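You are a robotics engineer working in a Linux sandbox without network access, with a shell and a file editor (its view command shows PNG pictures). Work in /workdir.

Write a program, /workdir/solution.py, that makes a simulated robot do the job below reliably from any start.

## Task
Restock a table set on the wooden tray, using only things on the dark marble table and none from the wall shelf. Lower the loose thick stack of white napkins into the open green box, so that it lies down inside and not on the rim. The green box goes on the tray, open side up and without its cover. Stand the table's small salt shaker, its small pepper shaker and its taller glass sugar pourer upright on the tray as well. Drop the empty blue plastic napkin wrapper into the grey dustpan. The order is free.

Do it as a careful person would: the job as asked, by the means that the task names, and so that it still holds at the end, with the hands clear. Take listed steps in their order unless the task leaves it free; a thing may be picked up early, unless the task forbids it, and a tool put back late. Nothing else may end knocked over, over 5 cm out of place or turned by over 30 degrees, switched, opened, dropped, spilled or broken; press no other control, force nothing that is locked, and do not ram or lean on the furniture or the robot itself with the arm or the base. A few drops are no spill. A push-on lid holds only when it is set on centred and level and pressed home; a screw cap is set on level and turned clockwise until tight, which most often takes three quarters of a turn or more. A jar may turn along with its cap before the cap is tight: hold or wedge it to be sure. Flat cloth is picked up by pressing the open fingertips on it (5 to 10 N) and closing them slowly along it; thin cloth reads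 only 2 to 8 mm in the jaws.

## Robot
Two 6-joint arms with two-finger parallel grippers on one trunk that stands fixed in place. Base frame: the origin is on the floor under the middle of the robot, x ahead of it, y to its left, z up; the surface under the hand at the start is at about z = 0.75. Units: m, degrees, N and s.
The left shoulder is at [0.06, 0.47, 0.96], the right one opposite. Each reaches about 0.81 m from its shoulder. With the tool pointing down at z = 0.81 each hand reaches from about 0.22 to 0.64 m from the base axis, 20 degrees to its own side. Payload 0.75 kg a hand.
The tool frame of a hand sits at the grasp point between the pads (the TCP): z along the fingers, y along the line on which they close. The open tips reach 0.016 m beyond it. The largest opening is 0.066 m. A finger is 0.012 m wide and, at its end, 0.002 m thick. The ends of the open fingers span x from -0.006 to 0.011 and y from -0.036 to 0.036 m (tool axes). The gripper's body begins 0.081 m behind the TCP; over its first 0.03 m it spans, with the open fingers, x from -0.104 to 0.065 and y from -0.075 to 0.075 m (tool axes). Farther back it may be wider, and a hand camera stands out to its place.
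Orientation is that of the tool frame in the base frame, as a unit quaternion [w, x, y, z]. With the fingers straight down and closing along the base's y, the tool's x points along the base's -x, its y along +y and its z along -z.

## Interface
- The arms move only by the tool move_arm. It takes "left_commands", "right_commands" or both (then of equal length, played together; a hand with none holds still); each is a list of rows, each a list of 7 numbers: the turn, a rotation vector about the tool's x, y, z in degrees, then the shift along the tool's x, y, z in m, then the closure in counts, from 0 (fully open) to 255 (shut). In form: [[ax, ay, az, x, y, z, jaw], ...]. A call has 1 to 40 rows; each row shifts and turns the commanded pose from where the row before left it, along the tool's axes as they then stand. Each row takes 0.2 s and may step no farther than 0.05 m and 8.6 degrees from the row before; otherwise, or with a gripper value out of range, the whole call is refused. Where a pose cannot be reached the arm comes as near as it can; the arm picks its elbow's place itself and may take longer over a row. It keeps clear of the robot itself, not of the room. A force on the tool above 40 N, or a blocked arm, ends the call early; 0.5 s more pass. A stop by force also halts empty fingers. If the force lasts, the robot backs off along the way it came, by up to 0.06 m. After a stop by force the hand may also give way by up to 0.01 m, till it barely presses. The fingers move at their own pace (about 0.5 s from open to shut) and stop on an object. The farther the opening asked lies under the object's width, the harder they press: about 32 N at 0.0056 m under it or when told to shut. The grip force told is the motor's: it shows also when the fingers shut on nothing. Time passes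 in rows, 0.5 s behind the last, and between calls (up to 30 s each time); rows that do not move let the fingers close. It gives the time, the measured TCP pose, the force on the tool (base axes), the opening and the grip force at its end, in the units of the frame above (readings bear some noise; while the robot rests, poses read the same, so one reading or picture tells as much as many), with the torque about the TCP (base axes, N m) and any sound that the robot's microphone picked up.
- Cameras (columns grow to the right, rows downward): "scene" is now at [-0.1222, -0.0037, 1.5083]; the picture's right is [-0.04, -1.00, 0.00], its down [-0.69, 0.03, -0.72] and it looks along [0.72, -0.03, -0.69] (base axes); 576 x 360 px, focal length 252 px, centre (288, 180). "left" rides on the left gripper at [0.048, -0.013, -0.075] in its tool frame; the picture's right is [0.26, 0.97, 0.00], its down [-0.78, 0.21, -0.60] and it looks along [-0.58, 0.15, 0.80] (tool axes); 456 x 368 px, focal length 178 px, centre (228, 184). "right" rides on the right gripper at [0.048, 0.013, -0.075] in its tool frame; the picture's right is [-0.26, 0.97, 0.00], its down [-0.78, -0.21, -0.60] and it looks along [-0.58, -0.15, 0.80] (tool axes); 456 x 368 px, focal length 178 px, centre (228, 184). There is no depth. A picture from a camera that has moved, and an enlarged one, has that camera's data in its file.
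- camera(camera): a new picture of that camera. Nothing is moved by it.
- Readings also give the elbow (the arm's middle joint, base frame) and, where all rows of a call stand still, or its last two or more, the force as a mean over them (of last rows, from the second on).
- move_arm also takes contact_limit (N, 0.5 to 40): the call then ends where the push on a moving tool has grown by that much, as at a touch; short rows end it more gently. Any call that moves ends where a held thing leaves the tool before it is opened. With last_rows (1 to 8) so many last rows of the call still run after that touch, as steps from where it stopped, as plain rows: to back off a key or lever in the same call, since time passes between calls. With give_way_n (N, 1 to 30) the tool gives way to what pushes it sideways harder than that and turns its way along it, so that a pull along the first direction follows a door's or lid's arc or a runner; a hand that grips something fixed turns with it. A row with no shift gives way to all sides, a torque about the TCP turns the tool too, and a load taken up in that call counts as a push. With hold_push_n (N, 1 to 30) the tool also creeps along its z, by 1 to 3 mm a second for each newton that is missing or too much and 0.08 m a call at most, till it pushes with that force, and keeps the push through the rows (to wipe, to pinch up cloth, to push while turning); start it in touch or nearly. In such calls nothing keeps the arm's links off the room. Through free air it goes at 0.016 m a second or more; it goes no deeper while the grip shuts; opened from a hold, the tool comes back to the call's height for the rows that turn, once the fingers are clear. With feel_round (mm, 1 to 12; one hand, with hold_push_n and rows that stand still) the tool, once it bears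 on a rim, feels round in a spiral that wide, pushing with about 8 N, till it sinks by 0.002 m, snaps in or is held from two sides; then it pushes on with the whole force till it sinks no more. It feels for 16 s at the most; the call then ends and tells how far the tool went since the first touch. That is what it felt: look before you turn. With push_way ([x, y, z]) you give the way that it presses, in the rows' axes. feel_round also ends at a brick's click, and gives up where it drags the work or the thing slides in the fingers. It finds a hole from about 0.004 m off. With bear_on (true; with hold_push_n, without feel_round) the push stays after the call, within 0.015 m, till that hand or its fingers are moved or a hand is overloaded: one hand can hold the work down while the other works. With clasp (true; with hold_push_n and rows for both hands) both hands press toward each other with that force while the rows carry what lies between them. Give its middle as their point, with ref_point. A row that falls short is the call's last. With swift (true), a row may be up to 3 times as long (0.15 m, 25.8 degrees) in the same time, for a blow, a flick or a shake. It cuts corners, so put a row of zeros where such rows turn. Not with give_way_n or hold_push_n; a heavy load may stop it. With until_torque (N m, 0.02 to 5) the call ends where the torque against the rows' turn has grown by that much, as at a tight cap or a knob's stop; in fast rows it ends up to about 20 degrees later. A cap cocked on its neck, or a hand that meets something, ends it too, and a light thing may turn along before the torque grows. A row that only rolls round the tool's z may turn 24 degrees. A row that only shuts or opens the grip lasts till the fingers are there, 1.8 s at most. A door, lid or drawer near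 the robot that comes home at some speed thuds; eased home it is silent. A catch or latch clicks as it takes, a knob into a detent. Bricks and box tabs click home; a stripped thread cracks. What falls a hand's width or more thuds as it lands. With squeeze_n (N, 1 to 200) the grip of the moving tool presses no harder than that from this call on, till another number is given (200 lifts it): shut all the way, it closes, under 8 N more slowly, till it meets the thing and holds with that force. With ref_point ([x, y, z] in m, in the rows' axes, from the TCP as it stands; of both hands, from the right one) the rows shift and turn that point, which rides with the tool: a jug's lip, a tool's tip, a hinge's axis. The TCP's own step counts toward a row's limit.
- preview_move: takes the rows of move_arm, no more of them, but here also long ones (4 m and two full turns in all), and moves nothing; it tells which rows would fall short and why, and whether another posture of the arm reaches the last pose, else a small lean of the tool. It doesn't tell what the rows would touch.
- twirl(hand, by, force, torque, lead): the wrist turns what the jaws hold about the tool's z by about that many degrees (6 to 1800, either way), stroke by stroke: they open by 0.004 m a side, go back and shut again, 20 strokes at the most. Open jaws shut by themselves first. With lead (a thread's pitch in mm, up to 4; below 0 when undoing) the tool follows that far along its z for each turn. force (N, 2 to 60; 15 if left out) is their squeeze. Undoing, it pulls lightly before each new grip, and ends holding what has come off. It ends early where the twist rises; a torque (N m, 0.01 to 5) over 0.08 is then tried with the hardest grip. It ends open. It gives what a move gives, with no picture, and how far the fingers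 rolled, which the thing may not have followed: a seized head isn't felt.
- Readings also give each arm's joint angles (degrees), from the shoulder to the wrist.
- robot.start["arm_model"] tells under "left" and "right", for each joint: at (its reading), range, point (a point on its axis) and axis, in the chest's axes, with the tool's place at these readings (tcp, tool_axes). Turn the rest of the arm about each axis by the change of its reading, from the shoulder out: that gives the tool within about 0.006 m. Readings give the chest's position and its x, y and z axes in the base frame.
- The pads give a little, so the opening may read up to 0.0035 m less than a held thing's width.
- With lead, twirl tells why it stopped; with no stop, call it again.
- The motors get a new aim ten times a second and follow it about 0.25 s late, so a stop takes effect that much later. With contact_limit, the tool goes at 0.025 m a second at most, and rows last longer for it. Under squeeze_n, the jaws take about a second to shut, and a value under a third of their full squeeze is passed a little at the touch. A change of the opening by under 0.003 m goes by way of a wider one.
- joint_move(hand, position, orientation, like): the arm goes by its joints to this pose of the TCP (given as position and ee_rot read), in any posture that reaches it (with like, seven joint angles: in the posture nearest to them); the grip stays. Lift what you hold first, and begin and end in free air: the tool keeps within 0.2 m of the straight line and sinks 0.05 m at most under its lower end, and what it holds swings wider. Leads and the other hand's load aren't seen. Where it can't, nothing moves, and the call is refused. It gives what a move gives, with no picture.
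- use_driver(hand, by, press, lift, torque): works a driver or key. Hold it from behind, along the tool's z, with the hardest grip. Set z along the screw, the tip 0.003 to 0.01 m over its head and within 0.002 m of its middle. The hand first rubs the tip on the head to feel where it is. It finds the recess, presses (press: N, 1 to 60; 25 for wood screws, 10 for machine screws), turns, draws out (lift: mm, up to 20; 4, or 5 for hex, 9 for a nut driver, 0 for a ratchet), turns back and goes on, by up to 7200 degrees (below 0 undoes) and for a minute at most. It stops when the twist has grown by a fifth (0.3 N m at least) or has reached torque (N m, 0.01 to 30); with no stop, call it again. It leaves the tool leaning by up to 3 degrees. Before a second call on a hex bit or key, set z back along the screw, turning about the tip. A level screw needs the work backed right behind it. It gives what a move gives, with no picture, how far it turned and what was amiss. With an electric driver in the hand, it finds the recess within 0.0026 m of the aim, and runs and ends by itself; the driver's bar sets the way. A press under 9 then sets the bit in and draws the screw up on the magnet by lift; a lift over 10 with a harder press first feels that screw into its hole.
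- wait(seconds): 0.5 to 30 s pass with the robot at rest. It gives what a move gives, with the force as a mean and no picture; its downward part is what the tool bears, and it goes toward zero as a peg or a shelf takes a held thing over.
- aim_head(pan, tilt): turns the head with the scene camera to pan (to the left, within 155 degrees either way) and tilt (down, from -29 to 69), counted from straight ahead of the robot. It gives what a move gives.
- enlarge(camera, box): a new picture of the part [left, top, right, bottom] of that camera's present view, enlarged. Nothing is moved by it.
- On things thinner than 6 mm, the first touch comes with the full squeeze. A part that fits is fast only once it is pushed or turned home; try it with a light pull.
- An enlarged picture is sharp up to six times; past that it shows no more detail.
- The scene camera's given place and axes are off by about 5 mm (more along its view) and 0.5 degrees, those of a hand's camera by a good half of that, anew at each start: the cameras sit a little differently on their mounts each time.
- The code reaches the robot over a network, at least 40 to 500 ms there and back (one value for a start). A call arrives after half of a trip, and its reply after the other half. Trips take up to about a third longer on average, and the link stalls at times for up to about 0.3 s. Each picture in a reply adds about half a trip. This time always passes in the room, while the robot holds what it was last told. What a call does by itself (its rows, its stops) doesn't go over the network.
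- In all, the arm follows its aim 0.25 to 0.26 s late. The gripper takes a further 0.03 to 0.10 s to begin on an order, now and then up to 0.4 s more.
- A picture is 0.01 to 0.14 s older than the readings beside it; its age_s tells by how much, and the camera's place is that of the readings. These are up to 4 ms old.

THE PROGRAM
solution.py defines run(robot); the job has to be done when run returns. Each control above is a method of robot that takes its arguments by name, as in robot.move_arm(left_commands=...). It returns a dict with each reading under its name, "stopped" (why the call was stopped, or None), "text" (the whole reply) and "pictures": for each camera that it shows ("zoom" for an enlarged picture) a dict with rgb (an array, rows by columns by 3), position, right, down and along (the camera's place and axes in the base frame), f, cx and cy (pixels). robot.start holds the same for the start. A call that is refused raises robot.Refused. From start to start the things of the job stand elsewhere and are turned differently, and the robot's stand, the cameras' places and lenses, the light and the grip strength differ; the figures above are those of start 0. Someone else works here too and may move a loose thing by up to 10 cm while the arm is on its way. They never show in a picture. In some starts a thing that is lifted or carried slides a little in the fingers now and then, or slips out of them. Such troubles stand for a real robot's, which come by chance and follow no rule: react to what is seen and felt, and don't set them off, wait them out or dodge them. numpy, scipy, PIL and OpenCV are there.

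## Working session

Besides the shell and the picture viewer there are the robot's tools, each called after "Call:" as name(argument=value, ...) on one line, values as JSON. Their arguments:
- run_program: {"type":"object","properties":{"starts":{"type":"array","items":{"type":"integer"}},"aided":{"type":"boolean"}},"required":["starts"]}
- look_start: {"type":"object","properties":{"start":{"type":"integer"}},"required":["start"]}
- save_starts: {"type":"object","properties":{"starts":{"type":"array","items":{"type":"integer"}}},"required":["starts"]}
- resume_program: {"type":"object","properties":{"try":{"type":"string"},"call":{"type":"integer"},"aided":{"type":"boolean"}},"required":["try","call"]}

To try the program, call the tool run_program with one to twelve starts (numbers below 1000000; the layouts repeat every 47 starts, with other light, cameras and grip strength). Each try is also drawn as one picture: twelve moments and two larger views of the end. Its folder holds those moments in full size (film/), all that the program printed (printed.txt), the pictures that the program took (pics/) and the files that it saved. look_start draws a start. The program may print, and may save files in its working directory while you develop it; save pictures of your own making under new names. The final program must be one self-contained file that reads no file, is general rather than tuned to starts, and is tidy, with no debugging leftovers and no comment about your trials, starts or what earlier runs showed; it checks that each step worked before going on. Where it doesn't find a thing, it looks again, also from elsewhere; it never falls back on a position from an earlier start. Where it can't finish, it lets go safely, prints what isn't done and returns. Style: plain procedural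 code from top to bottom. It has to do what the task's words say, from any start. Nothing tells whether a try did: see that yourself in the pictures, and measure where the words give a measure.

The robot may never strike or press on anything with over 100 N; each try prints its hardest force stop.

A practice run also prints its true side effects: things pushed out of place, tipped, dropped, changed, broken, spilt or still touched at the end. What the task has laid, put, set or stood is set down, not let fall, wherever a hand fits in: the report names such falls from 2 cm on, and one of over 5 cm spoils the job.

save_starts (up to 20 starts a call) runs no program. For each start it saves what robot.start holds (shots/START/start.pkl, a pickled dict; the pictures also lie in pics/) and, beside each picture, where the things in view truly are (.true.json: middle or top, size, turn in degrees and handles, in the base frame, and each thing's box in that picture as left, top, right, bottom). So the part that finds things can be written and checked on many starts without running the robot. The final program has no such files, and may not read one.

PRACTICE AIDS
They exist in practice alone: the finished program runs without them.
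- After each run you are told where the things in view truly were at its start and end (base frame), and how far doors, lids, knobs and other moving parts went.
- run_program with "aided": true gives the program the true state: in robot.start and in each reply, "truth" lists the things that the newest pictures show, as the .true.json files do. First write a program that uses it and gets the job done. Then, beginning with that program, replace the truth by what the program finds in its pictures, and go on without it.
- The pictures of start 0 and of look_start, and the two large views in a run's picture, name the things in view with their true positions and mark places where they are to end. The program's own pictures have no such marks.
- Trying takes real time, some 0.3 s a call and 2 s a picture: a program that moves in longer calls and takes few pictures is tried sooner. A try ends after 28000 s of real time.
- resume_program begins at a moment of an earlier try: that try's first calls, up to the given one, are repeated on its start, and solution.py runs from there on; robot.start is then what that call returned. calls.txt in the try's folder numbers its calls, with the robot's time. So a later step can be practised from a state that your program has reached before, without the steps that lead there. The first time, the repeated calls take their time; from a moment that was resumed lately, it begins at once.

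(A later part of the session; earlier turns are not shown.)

```bash
cd /workdir; cat dev/plan.py
```

```text
# ------------------------------------------------------------------ planning
TRAY_FLOOR = TABLE + 0.009
# What each thing takes up: middle (x, y), half length, half width, rounding and height, in its own axes.
SOLIDS = {
    "deck": [(0, 0, 0.18, 0.7, 0, 0.085)],
    "stack": [(0, 0, 0.052, 0.052, 0, 0.034)],
    "box": [(0, 0, 0.058, 0.058, 0, 0.06)],
    "cream box": [(0, 0, 0.06, 0.06, 0, 0.07), (0, 0, 0.02, 0.02, 0.025, 0.14)],
    "tray": [(0.122, 0, 0.008, 0.18, 0, 0.042), (-0.122, 0, 0.008, 0.18, 0, 0.042),
             (0, 0.172, 0.13, 0.008, 0, 0.062), (0, -0.172, 0.13, 0.008, 0, 0.062)],
    "dustpan": [(0, 0, 0.085, 0.123, 0, 0.05), (-0.145, 0, 0.066, 0.014, 0, 0.064)],
    "wrapper": [(0, 0, 0.08, 0.09, 0, 0.042)],
    "pourer": [(0, 0, 0, 0, 0.034, 0.135)],
    "salt": [(0, 0, 0, 0, 0.021, 0.088)],
    "pepper": [(0, 0, 0, 0, 0.021, 0.088)],
}
FALLEN_SOLIDS = {name: [(0, 0, rings[0, 1] / 2, rings[3, 0], 0, 2 * rings[4, 0])] for name, rings in JARS.items()}
# Sections of a finger along the tool's z: its two edges in x, and its thickness.
FINGER_SHAPE = ((0.016, -0.002, 0.010, 0.002), (-0.005, -0.009, 0.013, 0.011), (-0.025, -0.015, 0.016, 0.02),
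                (-0.05, -0.02, 0.028, 0.028), (-0.07, -0.02, 0.028, 0.03))
GRIPPER_BODY = np.r_[np.mgrid[-0.104:0.065:8j, -0.075:0.075:7j, -0.081:-0.111:2j].reshape(3, -1).T,
                     np.mgrid[-0.04:0.04:2j, -0.04:0.04:2j, -0.14:-0.22:3j].reshape(3, -1).T]
JOINT_LIMITS = np.radians([[-170, -100, 34, -160, 15, -160], [170, 67, 160, 160, 121, 160]])
NOTHING = np.zeros((0, 3))


def finger_points(opening, side):
    return np.array([[x, side * (opening / 2 + y), z] for z, front, back, thick in FINGER_SHAPE
                     for x in (front, back) for y in (0, thick)])


def hand_points(opening):
    """Points all over the fingers, the gripper's body and the wrist, in the tool frame."""
    return np.r_[finger_points(opening, 1), finger_points(opening, -1), GRIPPER_BODY]


def footprint(name, p, yaw):
    """Points all over the foot of a thing."""
    _, _, length, width, rounding, _ = SOLIDS[name][0]
    angles = np.arange(24) * np.pi / 12
    ways = np.c_[np.cos(angles), np.sin(angles), np.zeros(24)]
    edge = ways / np.abs(ways).max(1, keepdims=True) * [length, width, 0] + ways * rounding
    return p + np.r_[edge, edge[::3] / 2, edge[:1] * 0] @ rot_z(yaw).T


def distances(points, skip=()):
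    """How far each of some points lies from the known things."""
    least = np.full(len(points), np.inf)
    for name, thing in things.items():
        if name not in skip:
            local = (points - thing["p"]) @ rot_z(thing["yaw"])
            for x, y, length, width, rounding, height in (FALLEN_SOLIDS if thing.get("tilt") else SOLIDS)[name]:
                outside = np.abs(local[:, :2] - [x, y]) - [length, width]
                beside = np.hypot(*np.maximum(outside, 0).T) + np.minimum(outside.max(1), 0) - rounding
                least = np.minimum(least, np.maximum(beside, local[:, 2] - height))
    return least


def clearance(points, skip=()):
    return distances(points, skip).min()


def floor_under(points):
    """Some points, let down on to the tray or the table."""
    inside = False
    if "tray" in things:
        local = (points - things["tray"]["p"]) @ rot_z(things["tray"]["yaw"])
        inside = np.all(np.abs(local[..., :2]) < [0.114, 0.164], -1)
    return points * [1, 1, 0] + np.multiply.outer(np.where(inside, TRAY_FLOOR, TABLE), UP)


def strain(hand, p, R):
    """How awkward a tool pose is for the arm: near 0 when it is easy, and above 10 when it is out of reach."""
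    q, roll = inverse(hand, p, R), SIDE[hand] * twist(hand, p, R)
    q[5] = roll + wrap(q[5] - roll)
    margins = np.minimum(q - JOINT_LIMITS[0], JOINT_LIMITS[1] - q)
    if margins.min() < 0 or abs(roll) > np.radians(150):
        return 20 - margins.min()
    return 3 * np.exp(-margins.min() / 0.15) + 3 * np.exp(-margins[2] / 0.25) + 0.3 * roll**2


def cost(hand, p, R, opening, skip=(), lift=0.06):
    """How awkward and how cramped a tool pose is, with some lift from it; above 10 it won't do."""
    awkward = max(strain(hand, p, R), strain(hand, p + UP * lift, R))
    if awkward > 10:
        return awkward + 10
    return awkward + 10 * np.exp(-(clearance(p + hand_points(opening) @ R.T, skip) - 0.003) / 0.008)


def route(hand, p, R, step, lowest):
    """Tool poses up, across and down to a pose, at the least height that keeps the hand and its load clear."""
    start = at, axes = tool_pose(hand)
    points = np.r_[hand_points(arms[hand]["opening"]), arms[hand]["load"]]
    floor = max(min(at[2], p[2]), lowest)
    options = []
    for height in np.arange(floor, floor + 0.2, 0.015):
        above = (np.r_[at[:2], max(at[2], height)], axes), (np.r_[p[:2], max(p[2], height)], R)
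        for pace, bow in product((0, 1, -1), (0, 0.15, -0.15, 0.3, -0.3)):
            across = line(hand, *above, step, bow, pace)
            path = line(hand, start, above[0], step) + [above[0]] + across + [above[1]] + line(hand, above[1], (p, R), step)
            room = clearance(np.concatenate([a + points @ b.T for a, b in across]))
            awkward = np.mean([strain(hand, *pose) > 10 for pose in across])
            if room > 0.018 and not awkward:
                return path
            options.append((max(0.018 - room, 0) + 0.02 * awkward, path))
    return min(options, key=lambda option: option[0])[1]


def quarter_turns(yaw):
    return yaw + np.arange(4) * np.pi / 2


def nearest_quarter(yaw, to):
    return to + wrap(yaw - to, np.pi / 2)


def tool_for(pose, held):
    """The tool pose that brings a held thing to a pose."""
    R = pose[1] @ held[1].T
    return pose[0] - R @ held[0], R


def in_tool(hand, pose):
    """A pose as seen from a hand's tool frame."""
    at, axes = tool_pose(hand)
    return axes.T @ (pose[0] - at), axes.T @ pose[1]


def on_tray(x, y):
    """A point of the tray's floor, given in the tray's axes."""
    tray = things["tray"]
    return np.r_[tray["p"][:2], TRAY_FLOOR] + rot_z(tray["yaw"]) @ [x, y, 0]


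def tray_spots(margin, hand, count):
    """The spots on the tray, so far from its walls, that lie nearest to a shoulder, in the tray's axes."""
    spots = np.mgrid[margin - 0.114:0.114 - margin:7j, margin - 0.164:0.164 - margin:13j].reshape(2, -1).T
    return np.array(sorted(spots, key=lambda spot: reach_to(hand, on_tray(*spot)))[:count])


def reach_to(hand, p):
    return np.hypot(p[0] - SHOULDER[0], p[1] + SIDE[hand] * SHOULDER[1])


def wall_grip(p, yaw, side, lean):
    """The tool pose that pinches the left (1) or right (-1) wall of a box whose walls run along `yaw`."""
    R = pointing(yaw, lean)
    tips = p + side * 0.0567 * R[:, 1] + UP * 0.042
    return tips - 0.016 * R[:, 2] - 0.004 * R[:, 0] + heading(yaw) * 0.008 * np.tan(lean), R


def plan_box(skip=()):
    """The cost, the hand, its grip (side, lean, heading), and the box's spot and turn on the tray."""
    box, skip = things["box"], ("box", "stack", *skip)
    places = []
    for spot in tray_spots(0.072, "left", 24):
        for turn in np.arange(24) * np.pi / 12:
            p, yaw = on_tray(*spot), things["tray"]["yaw"] + turn
            room = clearance(footprint("box", p, yaw), skip)
            if room > 0.003:
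                places.append((10 * np.exp(-(room - 0.003) / 0.007) + 10 * reach_to("left", p), spot, turn, p, yaw))
    options = []
    for hand in SIDE:
        for lean in np.radians([20, 30, 40, 50]):
            for side in (1, -1):
                pick, pick_yaw = min((cost(hand, *wall_grip(box["p"], yaw, side, lean), 0.03, skip), yaw)
                                     for yaw in quarter_turns(box["yaw"]))
                options += [(pick + cramped + cost(hand, *wall_grip(p, yaw, side, lean), 0.02, skip) + lean,
                             hand, side, lean, pick_yaw, spot, turn)
                            for cramped, spot, turn, p, yaw in places if abs(wrap(yaw - bearing(hand, p))) < 1.2]
    return min(options, key=lambda option: option[0], default=None)


def is_on_tray(name):
    return name in things and things[name]["p"][2] > TABLE + 0.005 and not things[name].get("tilt")


def jar_spot(name):
    """A spot on the tray for a jar that leaves room, nearer to the right arm, for those to come, and for the box."""
    waiting = [other for other in JARS if other != name and not is_on_tray(other)]
    spots = tray_spots(0.05, "right", 55)
    points = np.array([on_tray(*spot) for spot in spots])
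    reach = np.array([reach_to("right", p) for p in points])
    single = np.exp((reach - 0.66) / 0.04) + np.exp(-(distances(points, (name, "tray")) - 0.055) / 0.012)
    plan = plan_box(skip=("wrapper", name, *waiting)) if "box" in things and not is_on_tray("box") else None
    if plan:
        single += np.exp(-(np.linalg.norm(spots - plan[5], axis=1) - 0.125) / 0.012)
    close = np.exp(-(np.linalg.norm(spots[:, None] - spots, axis=2) - 0.078) / 0.012)
    sets = np.array(list(combinations(range(len(spots)), len(waiting) + 1)))
    total = single[sets].sum(1)
    for a, b in combinations(range(len(waiting) + 1), 2):
        total += 2.5 * close[sets[:, a], sets[:, b]]
    return spots[sets[total.argmin(), -1]]


JAR_GRIP = {"pourer": 0.121, "salt": 0.07, "pepper": 0.07}


def jar_grip(name, foot, yaw, lean):
    R = pointing(yaw, lean)
    return foot + UP * JAR_GRIP[name] - 0.003 * R[:, 0], R


def plan_jar(hand, name, target):
    """The cost, the hand's lean, and its headings for picking a jar up and for setting it down."""
    def pose_cost(foot, yaw, lean, opening):
        p, R = jar_grip(name, foot, yaw, lean)
        return max(cost(hand, p, R, opening, (name,)), cost(hand, p - 0.07 * R[:, 2], R, opening, (name,), 0))

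    def best_heading(foot, lean, opening):
        return min((pose_cost(foot, yaw, lean, opening), yaw)
                   for yaw in bearing(hand, foot) + np.radians(np.arange(-90, 91, 15)))

    options = []
    for lean in np.radians([0, 10, 20, 30, 40, 50]):
        pick, pick_yaw = best_heading(things[name]["p"], lean, FULL_OPENING)
        place, place_yaw = best_heading(target, lean, 2 * JARS[name][1, 0] + 0.02)
        options.append((pick + place + 2 * lean, lean, pick_yaw, place_yaw))
    return min(options)


def raising(name, R):
    """Tool poses that lift a fallen jar's cap, straight up at first and then over its foot, as it turns in the fingers."""
    jar, rings = things[name], JARS[name]
    arc = np.array([rot_y(tilt) @ [-rings[4, 0], 0, rings[1:3, 1].mean()] for tilt in np.linspace(FALLEN, 0, 25)])
    arc[:, 0] = np.minimum(arc[:, 0] - arc[14, 0], 0) + arc[0, 0] - rings[0, 1] / 2
    return [(p - R @ [0.004, 0, 0.006], R) for p in jar["p"] + arc @ rot_z(jar["yaw"]).T]


def plan_raising(name):
    """The cost, the hand and its axes for standing a fallen jar up."""
    jar, opening, options = things[name], 2 * JARS[name][1, 0] + 0.01, []
    for hand in SIDE:
        for yaw in (jar["yaw"], jar["yaw"] + np.pi):
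            for lean in np.radians([-30, -15, 0, 15, 30, 45]):
                for slant in np.radians([-16, -8, 0, 8, 16]):
                    R = pointing(yaw) @ rot_x(slant) @ rot_y(lean)
                    costs = [cost(hand, p, R, opening, (name,), 0.04) for p, _ in raising(name, R)[::6]]
                    options.append((max(costs) + 3 * abs(lean) + 15 * abs(slant), hand, R))
    return min(options, key=lambda option: option[0])


PINCH_LEAN, PINCH_TOUCH, PINCH_OPEN, STACK_TILT = np.radians(55), 0.036, 0.06, np.radians(30)


def edge_grip(p, yaw, roll, opening):
    """The tool pose with one fingertip low on the stack's side and the other over its top; `yaw` heads for its middle."""
    R = pointing(yaw, PINCH_LEAN) @ rot_z(roll)
    across = heading(yaw) * np.cos(PINCH_LEAN) + UP * np.sin(PINCH_LEAN)
    return p - heading(yaw) * 0.0485 + UP * 0.003 + across * (opening / 2 + 0.002) - R @ [0.004, 0, 0.016], R


def stack_in_box(yaw, gap, height):
    """The stack's pose, dipping toward `yaw`, with its low end so far from the box's wall and so high over the table."""
    R = rot_z(yaw) @ rot_y(STACK_TILT)
    ahead = 0.0555 - gap - 0.0515 * np.cos(STACK_TILT) - 0.034 * np.sin(STACK_TILT)
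    return things["box"]["p"] + heading(yaw) * ahead + UP * (height + 0.0515 * np.sin(STACK_TILT)), R


def plan_stack():
    """The cost, the hand's roll, and its headings for pinching the stack and for lowering it into the box."""
    def best_heading(yaw, pose, opening, skip):
        """Of four headings; a hand that comes from the side leaves the head camera a free view."""
        return min((cost("left", *pose(a), opening, skip, 0.075) + wrap(a + np.pi / 2) ** 2, a) for a in quarter_turns(yaw))

    stack, options = things["stack"], []
    for roll in (np.pi / 2, -np.pi / 2):
        p, R = edge_grip(np.zeros(3), 0, roll, PINCH_TOUCH)
        held = (-R.T @ p, R.T)
        pick, pick_yaw = best_heading(stack["yaw"], lambda a: edge_grip(stack["p"] - heading(a) * 0.015, a, roll, PINCH_OPEN),
                                      PINCH_OPEN, ("stack",))
        place, place_yaw = best_heading(things["box"]["yaw"], lambda a: tool_for(stack_in_box(a, 0, 0.003), held),
                                        0.04, ("stack", "box"))
        options.append((pick + place, roll, pick_yaw, place_yaw))
    return min(options)


def way_out(hand):
    """The shortest level shift that takes the pinched stack out from under and beside other things."""
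    stack, (p, R) = things["stack"], tool_pose(hand)
    edge, fingers = footprint("stack", stack["p"], stack["yaw"]), p + hand_points(arms[hand]["opening"]) @ R.T
    for length in np.arange(0, 0.12, 0.01):
        room, way = max((min(clearance(edge + length * heading(a), ("stack",)),
                             clearance(fingers + length * heading(a), ("stack",))), a) for a in np.arange(16) * np.pi / 8)
        if room > 0.012:
            return length * heading(way)
    return np.zeros(3)
```

```bash
cd /workdir; cat dev/act.py
```

```text
# ------------------------------------------------------------ looking around
def travel(hand, p, R, step=0.04, lowest=0.0, opening=None):
    """Go over the things on the table to a tool pose. Returns why it stopped, if it did."""
    return follow(hand, route(hand, np.asarray(p, float), R, step, lowest), opening)


def park(hand):
    """Take a hand out of the head camera's view, with its arm in the usual posture."""
    home = np.array([0.22, 0.49 * SIDE[hand], 1.06])
    if arms[hand]["turned over"]:
        robot = state["robot"]
        shift(hand, UP * max(1.05 - tool_pose(hand)[0][2], 0))
        note(robot.joint_move(hand=hand, position=home.tolist(), orientation=[0, 0, 1, 0],
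                              like=robot.start[hand + "_joint angles"]))
        log("STOP unwound")  # DEV
    if np.linalg.norm(tool_pose(hand)[0] - home) > 0.03:
        travel(hand, home, pointing(0), lowest=0.95, opening=FULL_OPENING)


def take_over(hand):
    """Get the other arm out of this one's way."""
    park("left" if hand == "right" else "right")


def hide(view, points):
    """Mark the part of a picture that a convex thing covers as hidden."""
    hull = cv2.convexHull(np.clip(project(view, points), -9999, 9999).astype(np.int32))
    return dict(view, hidden=cv2.fillConvexPoly(view["hidden"].astype(np.uint8), hull, 1) > 0)


def head_view(point, radius=0.2, loads=True):
    """An enlarged head-camera picture around a point, with the arms and what they hold marked as hidden."""
    view = close_view(point, radius)
    link = cuboid(0.07, 0.07, -0.035, 0.035)
    for hand, arm in arms.items():
        (p, R), joints = tool_pose(hand), forward(hand, arm["q"])[3]
        parts = [finger_points(arm["opening"], 1), finger_points(arm["opening"], -1), GRIPPER_BODY]
        if loads and len(arm["load"]):
            parts.append(arm["load"] + 0.12 * (arm["load"] - arm["load"].mean(0)))
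        for part in parts:
            view = hide(view, p + part @ R.T)
        for k in (1, 2):
            view = hide(view, np.r_[joints[k] + link, joints[k + 1] + link])
    return view


def find(name, view):
    """Look for a thing in a picture and note where it is. Says whether it was found."""
    if name not in JARS:
        found = find_wrapper(view) if name == "wrapper" else find_block(view, name)
    elif name in things:
        found = find_jar(view, name, things[name].get("tilt", 0))
    else:
        found = find_jar(view, name, 0) or find_jar(view, name, FALLEN)
    devfound(name, found, view)  # DEV
    if found:
        things[name] = found
    return bool(found)


def glance(name):
    """Look for a thing about where it was last seen, from the head and from a hand that is near it."""
    p = things[name]["p"]
    near = [hand_view(hand) for hand in SIDE if np.linalg.norm(tool_pose(hand)[0] - p) < 0.25]
    if name in JARS:
        return any(find(name, view) for view in near) or find(name, head_view(p + UP * 0.06))
    return find(name, head_view(p + UP * 0.03)) or any(find(name, view) for view in near)


def unmoved(name, slack=0.012):
    """Whether a thing is still to be seen where it was."""
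    before = things[name]
    return glance(name) and np.linalg.norm(things[name]["p"] - before["p"]) < slack


def look_again(name):
    """Find a thing and all the known ones anew, since a mishap may have moved them. Says whether that one was seen."""
    for hand in SIDE:
        park(hand)
    view = from_head(table_view())
    lost = {other: things.pop(other) for other in (*JARS, name) if other in things}
    for other in FINDABLE:
        if other == name or other in things or other in lost:
            find(other, view)
    seen = name in things
    things.update({other: thing for other, thing in lost.items() if other not in things})
    return seen


def search(name):
    """Look for a thing where it was, then all over the table from the head, then from both hands."""
    if name in things and glance(name):
        return True
    for hand in SIDE:
        park(hand)
    if name in things and glance(name) or look_again(name):
        return True
    last, found = things.pop(name, None), []
    for hand, side in SIDE.items():
        for x, y in ((0.24, 0.35), (0.42, 0.35), (0.42, 0.12), (0.24, 0.12)):
            travel(hand, [x, y * side, 1.0], pointing(0))
            if find(name, hand_view(hand)):
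                found.append(things.pop(name))
        park(hand)
    if found or last:
        things[name] = max(found, key=lambda thing: thing["score"], default=last)
    return bool(found)


def survey():
    """Map the table and find the things on it with the head camera."""
    note(state["robot"].aim_head(pan=0, tilt=50))
    for hand in SIDE:
        park(hand)
    view = table_view()
    state["table colour"] = marble_pattern(view)[2]
    tray = find_block(from_head(view), "tray")
    if tray:
        state["head error"] = fit_block(from_head(view), "tray", tray["p"], tray["yaw"], (0.1, 0.1, 0.02, 0, 0, 1), 0.015)["lift"]
        log("head error", state["head error"], tray["score"])  # DEV
    view = from_head(view)
    state["marble"], bare, _ = marble_pattern(view, view["hidden"])
    state["bare"], state["first view"] = bare > 0, view
    things["deck"] = {"p": UP * TABLE, "yaw": 0}
    for name in FINDABLE:
        find(name, view)
    devsave("survey", view)  # DEV


def calibrate(hand):
    """Find out how an arm's readings differ from the truth."""
    side = SIDE[hand]
    views = []
    for x, y, yaw, lean in ((0.33, 0.10, -60, 0), (0.33, 0.27, 20, -15), (0.42, 0.40, -10, 10)):
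        move(hand, [x, y * side, 0.98], pointing(np.radians(yaw * side), np.radians(lean)), step=0.04)
        views.append(picture(hand))
    find_mount(hand, views + [state["robot"].start["pictures"][hand]])
    for view in views[::-1]:
        locate(hand, view)


# ------------------------------------------------------- holding, letting go
def grip(hand, least, most, rows=4, squeeze=200):
    """Shut the jaws. Says whether something of about the right width is in them."""
    set_jaws(hand, 0, rows, squeeze_n=squeeze)
    return least < arms[hand]["opening"] < most


def holding(hand):
    return arms[hand]["opening"] > 0.0006


def let_go(hand, opening, back=0.09):
    """Open the jaws and draw the hand back and up."""
    set_jaws(hand, opening, 4)
    p, R = tool_pose(hand)
    away = UP - R[:, 2]
    move(hand, p + back * away / np.linalg.norm(away), R, step=0.015)


def hold_as(hand, name, held):
    """Note that a thing is in a hand, in that pose."""
    things.pop(name, None)
    ring = footprint(name, np.zeros(3), 0)
    arms[hand]["load"] = held[0] + np.r_[ring, ring + UP * SOLIDS[name][0][5]] @ held[1].T


def leave(hand, name, held):
    """Note that a held thing now stands under the hand."""
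    at, axes = tool_pose(hand)
    things[name] = {"p": floor_under(at + axes @ held[0]), "yaw": yaw_of(axes @ held[1])}
    arms[hand]["load"] = NOTHING


def carry(hand, goal, holder):
    """Take a held thing to the tool pose `goal()` over its holder, following that if it is moved. Says if it got there."""
    lowest = tool_pose(hand)[0][2] + 0.03
    for _ in range(4):
        stopped = travel(hand, *goal(), 0.025, lowest)
        if not holding(hand):
            return False
        before = things[holder]["p"]
        if not stopped and (not glance(holder) or np.linalg.norm(things[holder]["p"] - before) < 0.012):
            return holding(hand)
    return False


def set_down(hand, p, R):
    """Lower the tool to a pose and a little beyond it, till what it holds bears on something. Says if it got down."""
    for allowed in (0.002, 0.012, 0.012):
        stopped = move(hand, p - UP * 0.003, R, step=0.005)
        bears = stopped or arms[hand]["force"][2] > 15
        if tool_pose(hand)[0][2] - p[2] < (0.012 if bears else allowed):
            return holding(hand)
        if bears:
            break
    return False


def release(hand):
    """Lower whatever a hand may still hold straight down, and let go of it."""
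    p, R = tool_pose(hand)
    if len(arms[hand]["load"]):
        set_down(hand, p - UP * ((p + arms[hand]["load"] @ R.T)[:, 2].min() - TABLE), R)
        arms[hand]["load"] = NOTHING
    if arms[hand]["jaw"]:
        let_go(hand, FULL_OPENING)


def put_back(hand, p, R):
    """Set down what the hand still holds where it was picked up."""
    if holding(hand):
        travel(hand, p + UP * 0.03, R, 0.025, tool_pose(hand)[0][2] + 0.01)
        set_down(hand, p, R)


def put_on_tray(hand, name, held, spot, turn, opening):
    """Carry a gripped thing to a spot on the tray, turned so far from the tray's own heading, and set it down."""
    def over(height):
        return tool_for((on_tray(*spot) + UP * height, rot_z(things["tray"]["yaw"] + turn)), held)

    start = tool_pose(hand)
    state["set down"].discard(name)
    hold_as(hand, name, held)
    arrived = carry(hand, lambda: over(0.062), "tray")
    if arrived:
        move(hand, *over(0.045), step=0.012, within=0.002)
    if arrived and holding(hand) and set_down(hand, *over(0)):
        state["set down"].add(name)
    else:
        put_back(hand, *start)
    leave(hand, name, held)
    let_go(hand, opening)


# --------------------------------------------------------------- the wrapper
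def wrapper_in_pan():
    pan = things["dustpan"]
    x, y, _ = (things["wrapper"]["p"] - pan["p"]) @ rot_z(pan["yaw"])
    log("wrapper in pan", round(x * 1000), round(y * 1000))  # DEV
    return -0.04 < x < 0.055 and abs(y) < 0.05


def drop_wrapper(attempt):
    """Pinch the wrapper up from the table and let it fall into the dustpan."""
    hand, wrapper = "left", things["wrapper"]
    take_over(hand)
    offset, turn = (([-0.024, 0.022, 0], -5), ([-0.055, 0.005, 0], 80))[attempt % 2]
    offset = rot_z(wrapper["yaw"]) @ offset + UP * 0.018
    p, R = wrapper["p"] + offset, pointing(wrap(wrapper["yaw"] + np.radians(turn) + 0.7, np.pi) - 0.7)
    if travel(hand, p + UP * 0.1, R, opening=FULL_OPENING) or not unmoved("wrapper", 0.025):
        return
    if move(hand, p + UP * 0.05, R, within=0.003) or not unmoved("wrapper", 0.025):
        return
    move(hand, p, R, step=0.008)
    if grip(hand, 0.0003, 0.03, 10) and not move(hand, p + UP * 0.1, R, step=0.015):
        glance("dustpan")
        pan = things["dustpan"]
        p = pan["p"] + 0.004 * heading(pan["yaw"]) + offset
        tilts = [from_vector(np.cross(heading(bearing(hand, p)), UP) * lean) @ R for lean in np.radians(np.arange(0, 41, 4))]
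        R = next((tilted for tilted in tilts if strain(hand, p + UP * 0.1, tilted) < 4), tilts[-1])
        if any(not move(hand, p + UP * 0.1, R, step=0.02) for _ in range(2)):
            move(hand, p + UP * 0.045, R, step=0.012)
    things["wrapper"]["p"] = floor_under(tool_pose(hand)[0] - offset)
    let_go(hand, FULL_OPENING, 0.12)
    park(hand)


# ------------------------------------------------------ shakers and the pourer
LIGHT_SQUEEZE = {"pourer": 10, "salt": 2.5, "pepper": 2.5}


def stand_jar(name):
    """Take a shaker or the pourer by its cap and stand it on the tray."""
    hand, spot = "right", jar_spot(name)
    take_over(hand)
    effort, lean, yaw, end_yaw = plan_jar(hand, name, on_tray(*spot))
    log("plan", name, round(effort, 1), np.degrees([lean, yaw, end_yaw]))  # DEV
    p, R = jar_grip(name, things[name]["p"], yaw, lean)
    if effort > 25 or travel(hand, p - 0.1 * R[:, 2], R, opening=FULL_OPENING) or not unmoved(name):
        return
    p, R = jar_grip(name, things[name]["p"], yaw, lean)
    if move(hand, p - 0.045 * R[:, 2], R, step=0.015, within=0.003) or not unmoved(name):
        return
    p, R = jar_grip(name, things[name]["p"], yaw, lean)
    move(hand, p - 0.038 * R[:, 2], R, within=0.002)
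    width = 2 * JARS[name][1, 0]
    if move(hand, p, R, step=0.008, within=0.003) or not grip(hand, width - 0.008, width + 0.01):
        return let_go(hand, FULL_OPENING)
    foot, axes = in_tool(hand, (things[name]["p"], rot_z(yaw)))
    put_on_tray(hand, name, (foot * [1, 0, 1], axes), spot, end_yaw - things["tray"]["yaw"], min(width + 0.02, FULL_OPENING))


def raise_jar(name):
    """Pinch a fallen jar's cap lightly and draw it up till the jar hangs upright, then set it down."""
    effort, hand, R = plan_raising(name)
    log("plan raising", name, round(effort, 1), hand, np.degrees(things[name]["yaw"]), R[:, 2], R[:, 1])  # DEV
    take_over(hand)
    width = 2 * JARS[name][1, 0]
    opening = min(width + 0.022, FULL_OPENING)
    if effort > 25 or travel(hand, raising(name, R)[0][0] - 0.08 * R[:, 2], R, opening=opening) or not unmoved(name):
        return
    arc = raising(name, R)
    move(hand, arc[0][0] - 0.04 * R[:, 2], R, step=0.015, within=0.002)
    if not move(hand, *arc[0], step=0.005) and grip(hand, width - 0.008, width + 0.012, 12, LIGHT_SQUEEZE[name]):
        top = arc[-1][0] + UP * 0.003
        if not follow(hand, arc[1:]) and not move(hand, top + UP * 0.009, R, step=0.004) and set_down(hand, top, R):
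            things[name] = {"p": floor_under(top), "yaw": 0}
            state["set down"].add(name)
    devshot("raised", things[name]["p"])  # DEV
    let_go(hand, opening)


# ----------------------------------------------------------------- the stack
def stack_lies_in_box():
    view = head_view(things["box"]["p"] + UP * 0.04, 0.11)
    state["overhang"] = overhang(view)
    log("overhang", state["overhang"]); devsave("in box", view); devstack("check")  # DEV
    if state["overhang"] is None:
        return False
    things.pop("stack", None)
    return state["overhang"] < 0


def pinch_stack(hand, roll, yaw):
    """Pinch the stack's edge between its side and its top. Returns its pose in the hand, or None."""
    def pinch(opening, back, up):
        along = nearest_quarter(things["stack"]["yaw"], yaw)
        return edge_grip(things["stack"]["p"] - heading(along) * back + UP * up, along, roll, opening)

    if travel(hand, *pinch(PINCH_OPEN, 0.018, 0.05), opening=PINCH_OPEN) or not unmoved("stack"):
        return None
    if move(hand, *pinch(PINCH_OPEN, 0.018, 0.016), step=0.015, within=0.002) or not unmoved("stack"):
        return None
    if not any(move(hand, *pinch(PINCH_OPEN, back, 0.003), step=0.005) for back in (0.018, 0)):
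        move(hand, *pinch(PINCH_TOUCH, 0, 0), step=0.002, opening=PINCH_TOUCH)
        if grip(hand, 0.012, 0.03):
            return in_tool(hand, (things["stack"]["p"], rot_z(nearest_quarter(things["stack"]["yaw"], yaw))))
    return let_go(hand, PINCH_OPEN)


def measure_stack(hand, held):
    """The held stack's pose in the hand as both cameras see it. The box is looked at, too."""
    views = [hand_view(hand)]
    at, axes = tool_pose(hand)
    R = axes @ held[1]
    middle = at + axes @ held[0] + 0.017 * R[:, 2]
    views.append(head_view(middle - UP * 0.03, 0.13, loads=False))
    shape = BLOCKS["stack"][0] - UP * 0.017
    middle, R, score = fit_outline([(view, tint(view, "stack")) for view in views], shape, middle, R,
                                   np.array([0.008] * 3 + [0.15] * 3), 0.015)
    find("box", hide(views[1], middle + 1.08 * shape @ R.T))
    devair(hand, held, views, middle, R, score)  # DEV
    return in_tool(hand, (middle - 0.017 * R[:, 2], R)) if score > 0.4 else held


def lower_stack():
    """Pinch the stack by an edge and lower it into the box, far end first."""
    def dipped(gap, height):
        return tool_for(stack_in_box(nearest_quarter(things["box"]["yaw"], state["dip"]), gap, height), held)

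    hand = "left"
    take_over(hand)
    effort, roll, yaw, state["dip"] = plan_stack()
    log("plan stack", round(effort, 1), np.degrees([roll, yaw, state["dip"]]))  # DEV
    held = pinch_stack(hand, roll, yaw) if effort < 25 else None
    if held is None:
        return
    devstack("gripped")  # DEV
    shift(hand, way_out(hand) + UP * 0.004, step=0.008)
    start = tool_pose(hand)
    hold_as(hand, "stack", held)
    ready = False
    if carry(hand, lambda: dipped(0.07, 0.085), "box"):
        held = measure_stack(hand, held)
        for _ in range(3):
            p, R = dipped(0.008, 0.074)
            move(hand, p, R, step=0.015, within=0.003)
            held = measure_stack(hand, held)
            ready = holding(hand) and np.linalg.norm(dipped(0.008, 0.074)[0] - p) < 0.006
            if ready or not holding(hand):
                break
    if not ready:
        put_back(hand, *start)
        leave(hand, "stack", held)
        return let_go(hand, PINCH_OPEN)
    move(hand, *dipped(0.008, 0.068), step=0.005, within=0.0015)
    devstack("over")  # DEV
    for gap, height in ((0.006, 0.023), (-0.002, 0.02), (-0.002, 0.002)):
        if move(hand, *dipped(gap, height), step=0.004):
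            break
        devstack(f"{gap} {height}")  # DEV
    leave(hand, "stack", held)
    p, R = tool_pose(hand)
    p = p + R[:, 1] * np.sign(R[2, 1]) * 0.004
    move(hand, p, R, step=0.001, opening=PINCH_TOUCH)
    devstack("opened")  # DEV
    move(hand, p - 0.09 * R[:, 2], R, step=0.01)


def press_stack():
    """Press the high end of the stack down into the box with the fingertips."""
    hand, box = "left", things["box"]
    take_over(hand)
    yaw = nearest_quarter(box["yaw"], state.get("dip", -np.pi / 2))
    R = pointing(yaw, np.radians(10))
    p = box["p"] - heading(yaw) * 0.034 + UP * 0.052
    if travel(hand, p + UP * 0.06, R, opening=0.03) or not unmoved("box"):
        return
    move(hand, p + UP * 0.05, R, within=0.002)
    move(hand, p + heading(yaw) * 0.004, R, step=0.005)
    devstack("pressed")  # DEV
    move(hand, p + UP * 0.1 - heading(yaw) * 0.03, R, step=0.015)


# ------------------------------------------------------------------- the box
def box_on_tray():
    tray = things["tray"]
    edge = (footprint("box", things["box"]["p"], things["box"]["yaw"]) - tray["p"]) @ rot_z(tray["yaw"])
    return "box" in state["set down"] and np.all(np.abs(edge[:, :2]) < [0.12, 0.17])


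def move_box():
    """Take the box by one wall and set it on the tray."""
    plan = plan_box()
    if plan is None or plan[0] > 30:
        return
    _, hand, side, lean, yaw, spot, turn = plan
    log("plan box", round(plan[0], 1), hand, side, np.degrees([lean, yaw, turn + things["tray"]["yaw"]]), spot)  # DEV
    take_over(hand)
    p, R = wall_grip(things["box"]["p"], yaw, side, lean)
    if travel(hand, p + UP * 0.06, R, opening=0.03) or not unmoved("box"):
        return
    if move(hand, p + UP * 0.027, R, step=0.015, within=0.002) or not unmoved("box"):
        return
    yaw = nearest_quarter(things["box"]["yaw"], yaw)
    if move(hand, *wall_grip(things["box"]["p"], yaw, side, lean), step=0.008, within=0.002) or not grip(hand, 0.0006, 0.008):
        return let_go(hand, 0.025)
    put_on_tray(hand, "box", in_tool(hand, (things["box"]["p"], rot_z(yaw))), spot, turn, 0.025)
    park(hand)


# ------------------------------------------------------------------- the job
# For each thing: what has to be found for it, and the step in words.
STEPS = {
    "wrapper": (("dustpan", "wrapper"), "drop the wrapper into the dustpan"),
    "pourer": (("tray", "pourer"), "stand the sugar pourer on the tray"),
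    "salt": (("tray", "salt"), "stand the salt shaker on the tray"),
    "pepper": (("tray", "pepper"), "stand the pepper shaker on the tray"),
    "stack": (("box",), "lay the napkins into the green box"),
    "box": (("tray", "box"), "set the green box on the tray"),
}


def is_done(name):
    if name in JARS:
        return name in state["set down"] and is_on_tray(name)
    return {"wrapper": wrapper_in_pan, "stack": stack_lies_in_box, "box": box_on_tray}[name]()


def work_on(name, attempt):
    log("=====", name, attempt)  # DEV
    if name == "wrapper":
        drop_wrapper(attempt)
    elif name in JARS and things[name].get("tilt"):
        raise_jar(name)
    elif name in JARS:
        stand_jar(name)
    elif name == "box":
        move_box()
    elif state["overhang"] is not None:
        press_stack()
    elif search("stack"):
        lower_stack()


def finish(name, attempts):
    """Look, and work on a thing till it is seen to be where it belongs. Says whether it is."""
    for attempt in range(attempts + 1):
        if not all(search(needed) for needed in STEPS[name][0]):
            return False
        if is_done(name):
            return True
        if attempt == attempts:
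            return False
        if attempt:
            look_again(name)
        state["untouched"] = False
        try:
            work_on(name, attempt)
        except state["robot"].Refused as refusal:
            print("A move was refused:", refusal)
            for hand in SIDE:
                release(hand)


def run(robot):
    begin(robot)
    survey()
    for hand in ("right", "left"):
        take_over(hand)
        calibrate(hand)
    for name in FINDABLE:
        if name not in things:
            search(name)
    for attempts in (5, 3, 2, 0):
        state["untouched"] = True
        missing = [name for name in DEV.get("jobs", STEPS) if not finish(name, attempts)]
        for hand in SIDE:
            park(hand)
        if state["untouched"]:
            break
        log("FINAL")  # DEV
    print("Not done: " + "; ".join(STEPS[name][1] for name in missing) if missing else "All done.")
    devend()  # DEV
```

Call:
run_program(starts=[25,3,6,19,72,50,55,60], aided=true)

```text
start 25: the program ran to its end; ended at 324 s after 224 calls; force stops 1, the hardest at 42 N; side effects: none; picture: runs/032_start25/film.png
truly, at the start (base frame, m): napkin stack middle [0.32, 0.23, 0.767]; spare napkin box top [0.252, 0.054, 0.753], turned 104.0 degrees; spare napkin box middle [0.252, 0.054, 0.78], turned 104.0 degrees; tray top [0.532, -0.109, 0.759], turned 85.0 degrees; salt shaker middle [0.245, -0.088, 0.794], turned -54.0 degrees; pepper shaker middle [0.214, -0.201, 0.794], turned 138.0 degrees; sugar pourer middle [0.415, -0.423, 0.817], turned -123.0 degrees; napkin wrapper middle [0.483, 0.471, 0.763]; dustpan top [0.508, 0.254, 0.755], turned -177.0 degrees; standing paper napkin middle [0.549, -0.44, 0.84], its own corners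 [[0.548, -0.408, 0.79], [0.553, -0.472, 0.79], [0.555, -0.482, 0.888], [0.542, -0.398, 0.888]], 8% lying open; full napkin box middle [0.55, -0.44, 0.785], turned -82.0 degrees; boxed napkin stack middle [0.55, -0.44, 0.772]; dustpan middle [0.546, 0.256, 0.782], turned -177.0 degrees; full napkin box base middle [0.55, -0.44, 0.757], turned -82.0 degrees; open paper napkin middle [0.54, -0.68, 0.751], its own corners [[0.443, -0.568, 0.75], [0.428, -0.777, 0.75], [0.637, -0.792, 0.75], [0.652, -0.583, 0.75]], 100% lying open; wooden tray middle [0.532, -0.109, 0.781], turned 85.0 degrees
truly, at the end (base frame, m): napkin stack middle [0.519, -0.037, 0.778]; spare napkin box top [0.517, -0.034, 0.762], turned -7.0 degrees; spare napkin box middle [0.517, -0.034, 0.789], turned -7.0 degrees; tray top [0.532, -0.109, 0.759], turned 85.0 degrees; salt shaker middle [0.527, -0.222, 0.803], turned 2.0 degrees; pepper shaker middle [0.466, -0.177, 0.803], turned -120.0 degrees; sugar pourer middle [0.596, -0.17, 0.826], turned -30.0 degrees; napkin wrapper middle [0.503, 0.243, 0.77]; dustpan top [0.508, 0.254, 0.755], turned -177.0 degrees; standing paper napkin middle [0.549, -0.44, 0.84], its own corners [[0.548, -0.408, 0.79], [0.553, -0.472, 0.79], [0.555, -0.482, 0.888], [0.542, -0.398, 0.888]], 8% lying open; full napkin box middle [0.55, -0.44, 0.785], turned -82.0 degrees; full napkin box base middle [0.55, -0.44, 0.757], turned -82.0 degrees
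All done.

start 3: the program ran to its end; ended at 348 s after 199 calls; force stops 0; side effects: none; picture: runs/032_start3/film.png
truly, at the start (base frame, m): napkin stack middle [0.32, 0.23, 0.767]; spare napkin box top [0.264, 0.037, 0.753], turned 6.0 degrees; spare napkin box middle [0.264, 0.037, 0.78], turned 6.0 degrees; tray top [0.51, -0.09, 0.759], turned -90.0 degrees; salt shaker middle [0.287, -0.087, 0.794], turned -157.0 degrees; pepper shaker middle [0.292, -0.194, 0.794], turned -121.0 degrees; sugar pourer middle [0.207, -0.329, 0.817], turned 84.0 degrees; napkin wrapper middle [0.483, 0.471, 0.763]; dustpan top [0.55, 0.24, 0.755], turned 0.0 degrees; standing paper napkin middle [0.549, -0.44, 0.84], its own corners [[0.548, -0.408, 0.79], [0.553, -0.472, 0.79], [0.555, -0.482, 0.888], [0.542, -0.398, 0.888]], 8% lying open; full napkin box middle [0.55, -0.44, 0.785], turned -82.0 degrees; full napkin box base middle [0.55, -0.44, 0.757], turned -82.0 degrees; open paper napkin middle [0.54, -0.68, 0.751], its own corners [[0.443, -0.568, 0.75], [0.428, -0.777, 0.75], [0.637, -0.792, 0.75], [0.652, -0.583, 0.75]], 100% lying open
truly, at the end (base frame, m): napkin stack middle [0.487, -0.015, 0.778]; spare napkin box top [0.485, -0.012, 0.762], turned -90.0 degrees; spare napkin box middle [0.485, -0.012, 0.789], turned -90.0 degrees; tray top [0.51, -0.09, 0.759], turned -90.0 degrees; salt shaker middle [0.51, -0.204, 0.803], turned 174.0 degrees; pepper shaker middle [0.449, -0.148, 0.803], turned -146.0 degrees; sugar pourer middle [0.579, -0.148, 0.826], turned -17.0 degrees; napkin wrapper middle [0.564, 0.24, 0.765]; dustpan top [0.55, 0.24, 0.755], turned 0.0 degrees; standing paper napkin middle [0.549, -0.44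, 0.84], its own corners [[0.548, -0.408, 0.79], [0.553, -0.472, 0.79], [0.555, -0.482, 0.888], [0.542, -0.398, 0.888]], 8% lying open; full napkin box middle [0.55, -0.44, 0.785], turned -82.0 degrees
All done.

start 6: the program ran to its end; ended at 334 s after 215 calls; force stops 0; side effects: none; picture: runs/032_start6/film.png
truly, at the start (base frame, m): napkin stack middle [0.32, 0.23, 0.767]; spare napkin box top [0.249, 0.017, 0.753], turned -90.0 degrees; spare napkin box middle [0.249, 0.017, 0.78], turned -90.0 degrees; tray top [0.547, -0.142, 0.759], turned 86.0 degrees; salt shaker middle [0.302, -0.149, 0.794], turned 154.0 degrees; pepper shaker middle [0.225, -0.347, 0.794], turned 56.0 degrees; sugar pourer middle [0.365, -0.461, 0.817], turned 162.0 degrees; napkin wrapper middle [0.483, 0.471, 0.763]; dustpan top [0.55, 0.24, 0.755], turned 0.0 degrees; wooden tray middle [0.547, -0.142, 0.781], turned 86.0 degrees; dustpan middle [0.512, 0.24, 0.782], turned 0.0 degrees; standing paper napkin middle [0.549, -0.44, 0.84], its own corners [[0.548, -0.408, 0.79], [0.553, -0.472, 0.79], [0.555, -0.482, 0.888], [0.542, -0.398, 0.888]], 8% lying open; full napkin box middle [0.55, -0.44, 0.785], turned -82.0 degrees
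truly, at the end (base frame, m): napkin stack middle [0.524, -0.057, 0.778]; spare napkin box top [0.527, -0.056, 0.762], turned 175.0 degrees; spare napkin box middle [0.527, -0.056, 0.789], turned 175.0 degrees; tray top [0.547, -0.142, 0.759], turned 86.0 degrees; salt shaker middle [0.571, -0.182, 0.803], turned 10.0 degrees; pepper shaker middle [0.478, -0.25, 0.803], turned 143.0 degrees; sugar pourer middle [0.604, -0.26, 0.826], turned 122.0 degrees; napkin wrapper middle [0.558, 0.236, 0.768]; dustpan top [0.55, 0.24, 0.755], turned 0.0 degrees; standing paper napkin middle [0.549, -0.44, 0.84], its own corners [[0.548, -0.408, 0.79], [0.553, -0.472, 0.79], [0.555, -0.482, 0.888], [0.542, -0.398, 0.888]], 8% lying open; full napkin box middle [0.55, -0.44, 0.785], turned -82.0 degrees
All done.

start 19: the program ran to its end; ended at 372 s after 188 calls; force stops 0; side effects: none; picture: runs/032_start19/film.png
truly, at the start (base frame, m): napkin stack middle [0.42, 0.23, 0.767]; spare napkin box top [0.37, -0.02, 0.753], turned -27.0 degrees; spare napkin box middle [0.37, -0.02, 0.78], turned -27.0 degrees; tray top [0.636, -0.095, 0.759], turned 88.0 degrees; salt shaker middle [0.285, -0.168, 0.794], turned 85.0 degrees; pepper shaker middle [0.444, -0.37, 0.794], turned -25.0 degrees; sugar pourer middle [0.36, -0.374, 0.817], turned -3.0 degrees; napkin wrapper middle [0.583, 0.471, 0.763]; dustpan top [0.632, 0.256, 0.755], turned -3.0 degrees; wooden tray middle [0.636, -0.095, 0.781], turned 88.0 degrees; dustpan middle [0.594, 0.258, 0.782], turned -3.0 degrees
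truly, at the end (base frame, m): napkin stack middle [0.61, -0.038, 0.778]; spare napkin box top [0.612, -0.035, 0.762], turned -4.0 degrees; spare napkin box middle [0.612, -0.035, 0.789], turned -4.0 degrees; tray top [0.636, -0.095, 0.759], turned 88.0 degrees; salt shaker middle [0.635, -0.208, 0.803], turned 26.0 degrees; pepper shaker middle [0.567, -0.208, 0.803], turned 3.0 degrees; sugar pourer middle [0.701, -0.174, 0.826], turned -56.0 degrees; napkin wrapper middle [0.643, 0.251, 0.773]; dustpan top [0.632, 0.256, 0.755], turned -3.0 degrees
All done.

start 72: the program ran to its end; ended at 305 s after 207 calls; force stops 0; side effects: none; picture: runs/032_start72/film.png
truly, at the start (base frame, m): napkin stack middle [0.32, 0.23, 0.767]; spare napkin box top [0.252, 0.054, 0.753], turned 104.0 degrees; spare napkin box middle [0.252, 0.054, 0.78], turned 104.0 degrees; tray top [0.532, -0.109, 0.759], turned 85.0 degrees; salt shaker middle [0.245, -0.088, 0.794], turned -54.0 degrees; pepper shaker middle [0.214, -0.201, 0.794], turned 138.0 degrees; sugar pourer middle [0.415, -0.423, 0.817], turned -123.0 degrees; napkin wrapper middle [0.483, 0.471, 0.763]; dustpan top [0.508, 0.254, 0.755], turned -177.0 degrees; standing paper napkin middle [0.549, -0.44, 0.84], its own corners [[0.548, -0.408, 0.79], [0.553, -0.472, 0.79], [0.555, -0.482, 0.888], [0.542, -0.398, 0.888]], 8% lying open; dustpan middle [0.546, 0.256, 0.782], turned -177.0 degrees; full napkin box middle [0.55, -0.44, 0.785], turned -82.0 degrees; boxed napkin stack middle [0.55, -0.44, 0.772]; full napkin box base middle [0.55, -0.44, 0.757], turned -82.0 degrees; open paper napkin middle [0.54, -0.68, 0.751], its own corners [[0.443, -0.568, 0.75], [0.428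, -0.777, 0.75], [0.637, -0.792, 0.75], [0.652, -0.583, 0.75]], 100% lying open; wooden tray middle [0.532, -0.109, 0.781], turned 85.0 degrees
truly, at the end (base frame, m): napkin stack middle [0.518, -0.032, 0.778]; spare napkin box top [0.517, -0.029, 0.762], turned -5.0 degrees; spare napkin box middle [0.517, -0.029, 0.789], turned -5.0 degrees; tray top [0.532, -0.109, 0.759], turned 85.0 degrees; salt shaker middle [0.524, -0.224, 0.803], turned 0.0 degrees; pepper shaker middle [0.465, -0.18, 0.803], turned -127.0 degrees; sugar pourer middle [0.596, -0.172, 0.826], turned 145.0 degrees; napkin wrapper middle [0.513, 0.25, 0.766]; dustpan top [0.508, 0.254, 0.755], turned -177.0 degrees; standing paper napkin middle [0.549, -0.44, 0.84], its own corners [[0.548, -0.408, 0.79], [0.553, -0.472, 0.79], [0.555, -0.482, 0.888], [0.542, -0.398, 0.888]], 8% lying open; full napkin box middle [0.55, -0.44, 0.785], turned -82.0 degrees; full napkin box base middle [0.55, -0.44, 0.757], turned -82.0 degrees
All done.

start 50: the program ran to its end; ended at 256 s after 186 calls; force stops 0; side effects: none; picture: runs/032_start50/film.png
truly, at the start (base frame, m): napkin stack middle [0.32, 0.23, 0.767]; spare napkin box top [0.264, 0.037, 0.753], turned 6.0 degrees; spare napkin box middle [0.264, 0.037, 0.78], turned 6.0 degrees; tray top [0.51, -0.09, 0.759], turned -90.0 degrees; salt shaker middle [0.287, -0.087, 0.794], turned -157.0 degrees; pepper shaker middle [0.292, -0.194, 0.794], turned -121.0 degrees; sugar pourer middle [0.207, -0.329, 0.817], turned 84.0 degrees; napkin wrapper middle [0.483, 0.471, 0.763]; dustpan top [0.55, 0.24, 0.755], turned 0.0 degrees; standing paper napkin middle [0.549, -0.44, 0.84], its own corners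 [[0.548, -0.408, 0.79], [0.553, -0.472, 0.79], [0.555, -0.482, 0.888], [0.542, -0.398, 0.888]], 8% lying open; full napkin box middle [0.55, -0.44, 0.785], turned -82.0 degrees; full napkin box base middle [0.55, -0.44, 0.757], turned -82.0 degrees; open paper napkin middle [0.54, -0.68, 0.751], its own corners [[0.443, -0.568, 0.75], [0.428, -0.777, 0.75], [0.637, -0.792, 0.75], [0.652, -0.583, 0.75]], 100% lying open
truly, at the end (base frame, m): napkin stack middle [0.511, -0.013, 0.778]; spare napkin box top [0.514, -0.016, 0.762], turned 90.0 degrees; spare napkin box middle [0.514, -0.016, 0.789], turned 90.0 degrees; tray top [0.51, -0.09, 0.759], turned -90.0 degrees; salt shaker middle [0.511, -0.2, 0.803], turned 175.0 degrees; pepper shaker middle [0.447, -0.144, 0.803], turned -145.0 degrees; sugar pourer middle [0.577, -0.146, 0.826], turned -23.0 degrees; napkin wrapper middle [0.553, 0.237, 0.771]; dustpan top [0.55, 0.24, 0.755], turned 0.0 degrees; standing paper napkin middle [0.549, -0.44, 0.84], its own corners [[0.548, -0.408, 0.79], [0.553, -0.472, 0.79], [0.555, -0.482, 0.888], [0.542, -0.398, 0.888]], 8% lying open; full napkin box middle [0.55, -0.44, 0.785], turned -82.0 degrees
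All done.

start 55: the program ran to its end; ended at 349 s after 247 calls; force stops 0; side effects: none; picture: runs/032_start55/film.png
truly, at the start (base frame, m): napkin stack middle [0.42, 0.23, 0.767]; spare napkin box top [0.355, 0.096, 0.753], turned 15.0 degrees; spare napkin box middle [0.355, 0.096, 0.78], turned 15.0 degrees; tray top [0.61, -0.09, 0.759], turned -90.0 degrees; salt shaker middle [0.376, -0.074, 0.794], turned -80.0 degrees; pepper shaker middle [0.332, -0.179, 0.794], turned 154.0 degrees; sugar pourer middle [0.327, -0.374, 0.817], turned 147.0 degrees; napkin wrapper middle [0.583, 0.471, 0.763]; dustpan top [0.65, 0.24, 0.755], turned 0.0 degrees; wooden tray middle [0.61, -0.09, 0.781], turned -90.0 degrees; dustpan middle [0.612, 0.24, 0.782], turned 0.0 degrees
truly, at the end (base frame, m): napkin stack middle [0.588, -0.032, 0.778]; spare napkin box middle [0.59, -0.029, 0.789], turned -1.0 degrees; tray top [0.61, -0.09, 0.759], turned -90.0 degrees; salt shaker middle [0.612, -0.165, 0.803], turned -88.0 degrees; pepper shaker middle [0.547, -0.202, 0.803], turned 135.0 degrees; sugar pourer middle [0.673, -0.206, 0.826], turned 93.0 degrees; napkin wrapper middle [0.68, 0.218, 0.766]; dustpan top [0.65, 0.24, 0.755], turned 0.0 degrees
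All done.

start 60: the program ran to its end; ended at 270 s after 187 calls; force stops 0; side effects: none; picture: runs/032_start60/film.png
truly, at the start (base frame, m): napkin stack middle [0.42, 0.23, 0.767]; spare napkin box top [0.338, 0.081, 0.753], turned -35.0 degrees; spare napkin box middle [0.338, 0.081, 0.78], turned -35.0 degrees; tray top [0.582, -0.096, 0.759], turned -88.0 degrees; salt shaker middle [0.287, -0.098, 0.794], turned 155.0 degrees; pepper shaker middle [0.381, -0.242, 0.794], turned 118.0 degrees; sugar pourer middle [0.413, -0.444, 0.817], turned 20.0 degrees; napkin wrapper middle [0.583, 0.471, 0.763]; dustpan top [0.65, 0.24, 0.755], turned 0.0 degrees; wooden tray middle [0.582, -0.096, 0.781], turned -88.0 degrees
truly, at the end (base frame, m): napkin stack middle [0.555, -0.016, 0.778]; spare napkin box top [0.554, -0.017, 0.762], turned -88.0 degrees; spare napkin box middle [0.554, -0.017, 0.789], turned -88.0 degrees; tray top [0.582, -0.096, 0.759], turned -88.0 degrees; salt shaker middle [0.586, -0.152, 0.803], turned 37.0 degrees; pepper shaker middle [0.527, -0.211, 0.803], turned 141.0 degrees; sugar pourer middle [0.649, -0.209, 0.826], turned -5.0 degrees; napkin wrapper middle [0.663, 0.235, 0.769]; dustpan top [0.65, 0.24, 0.755], turned 0.0 degrees
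All done.
```

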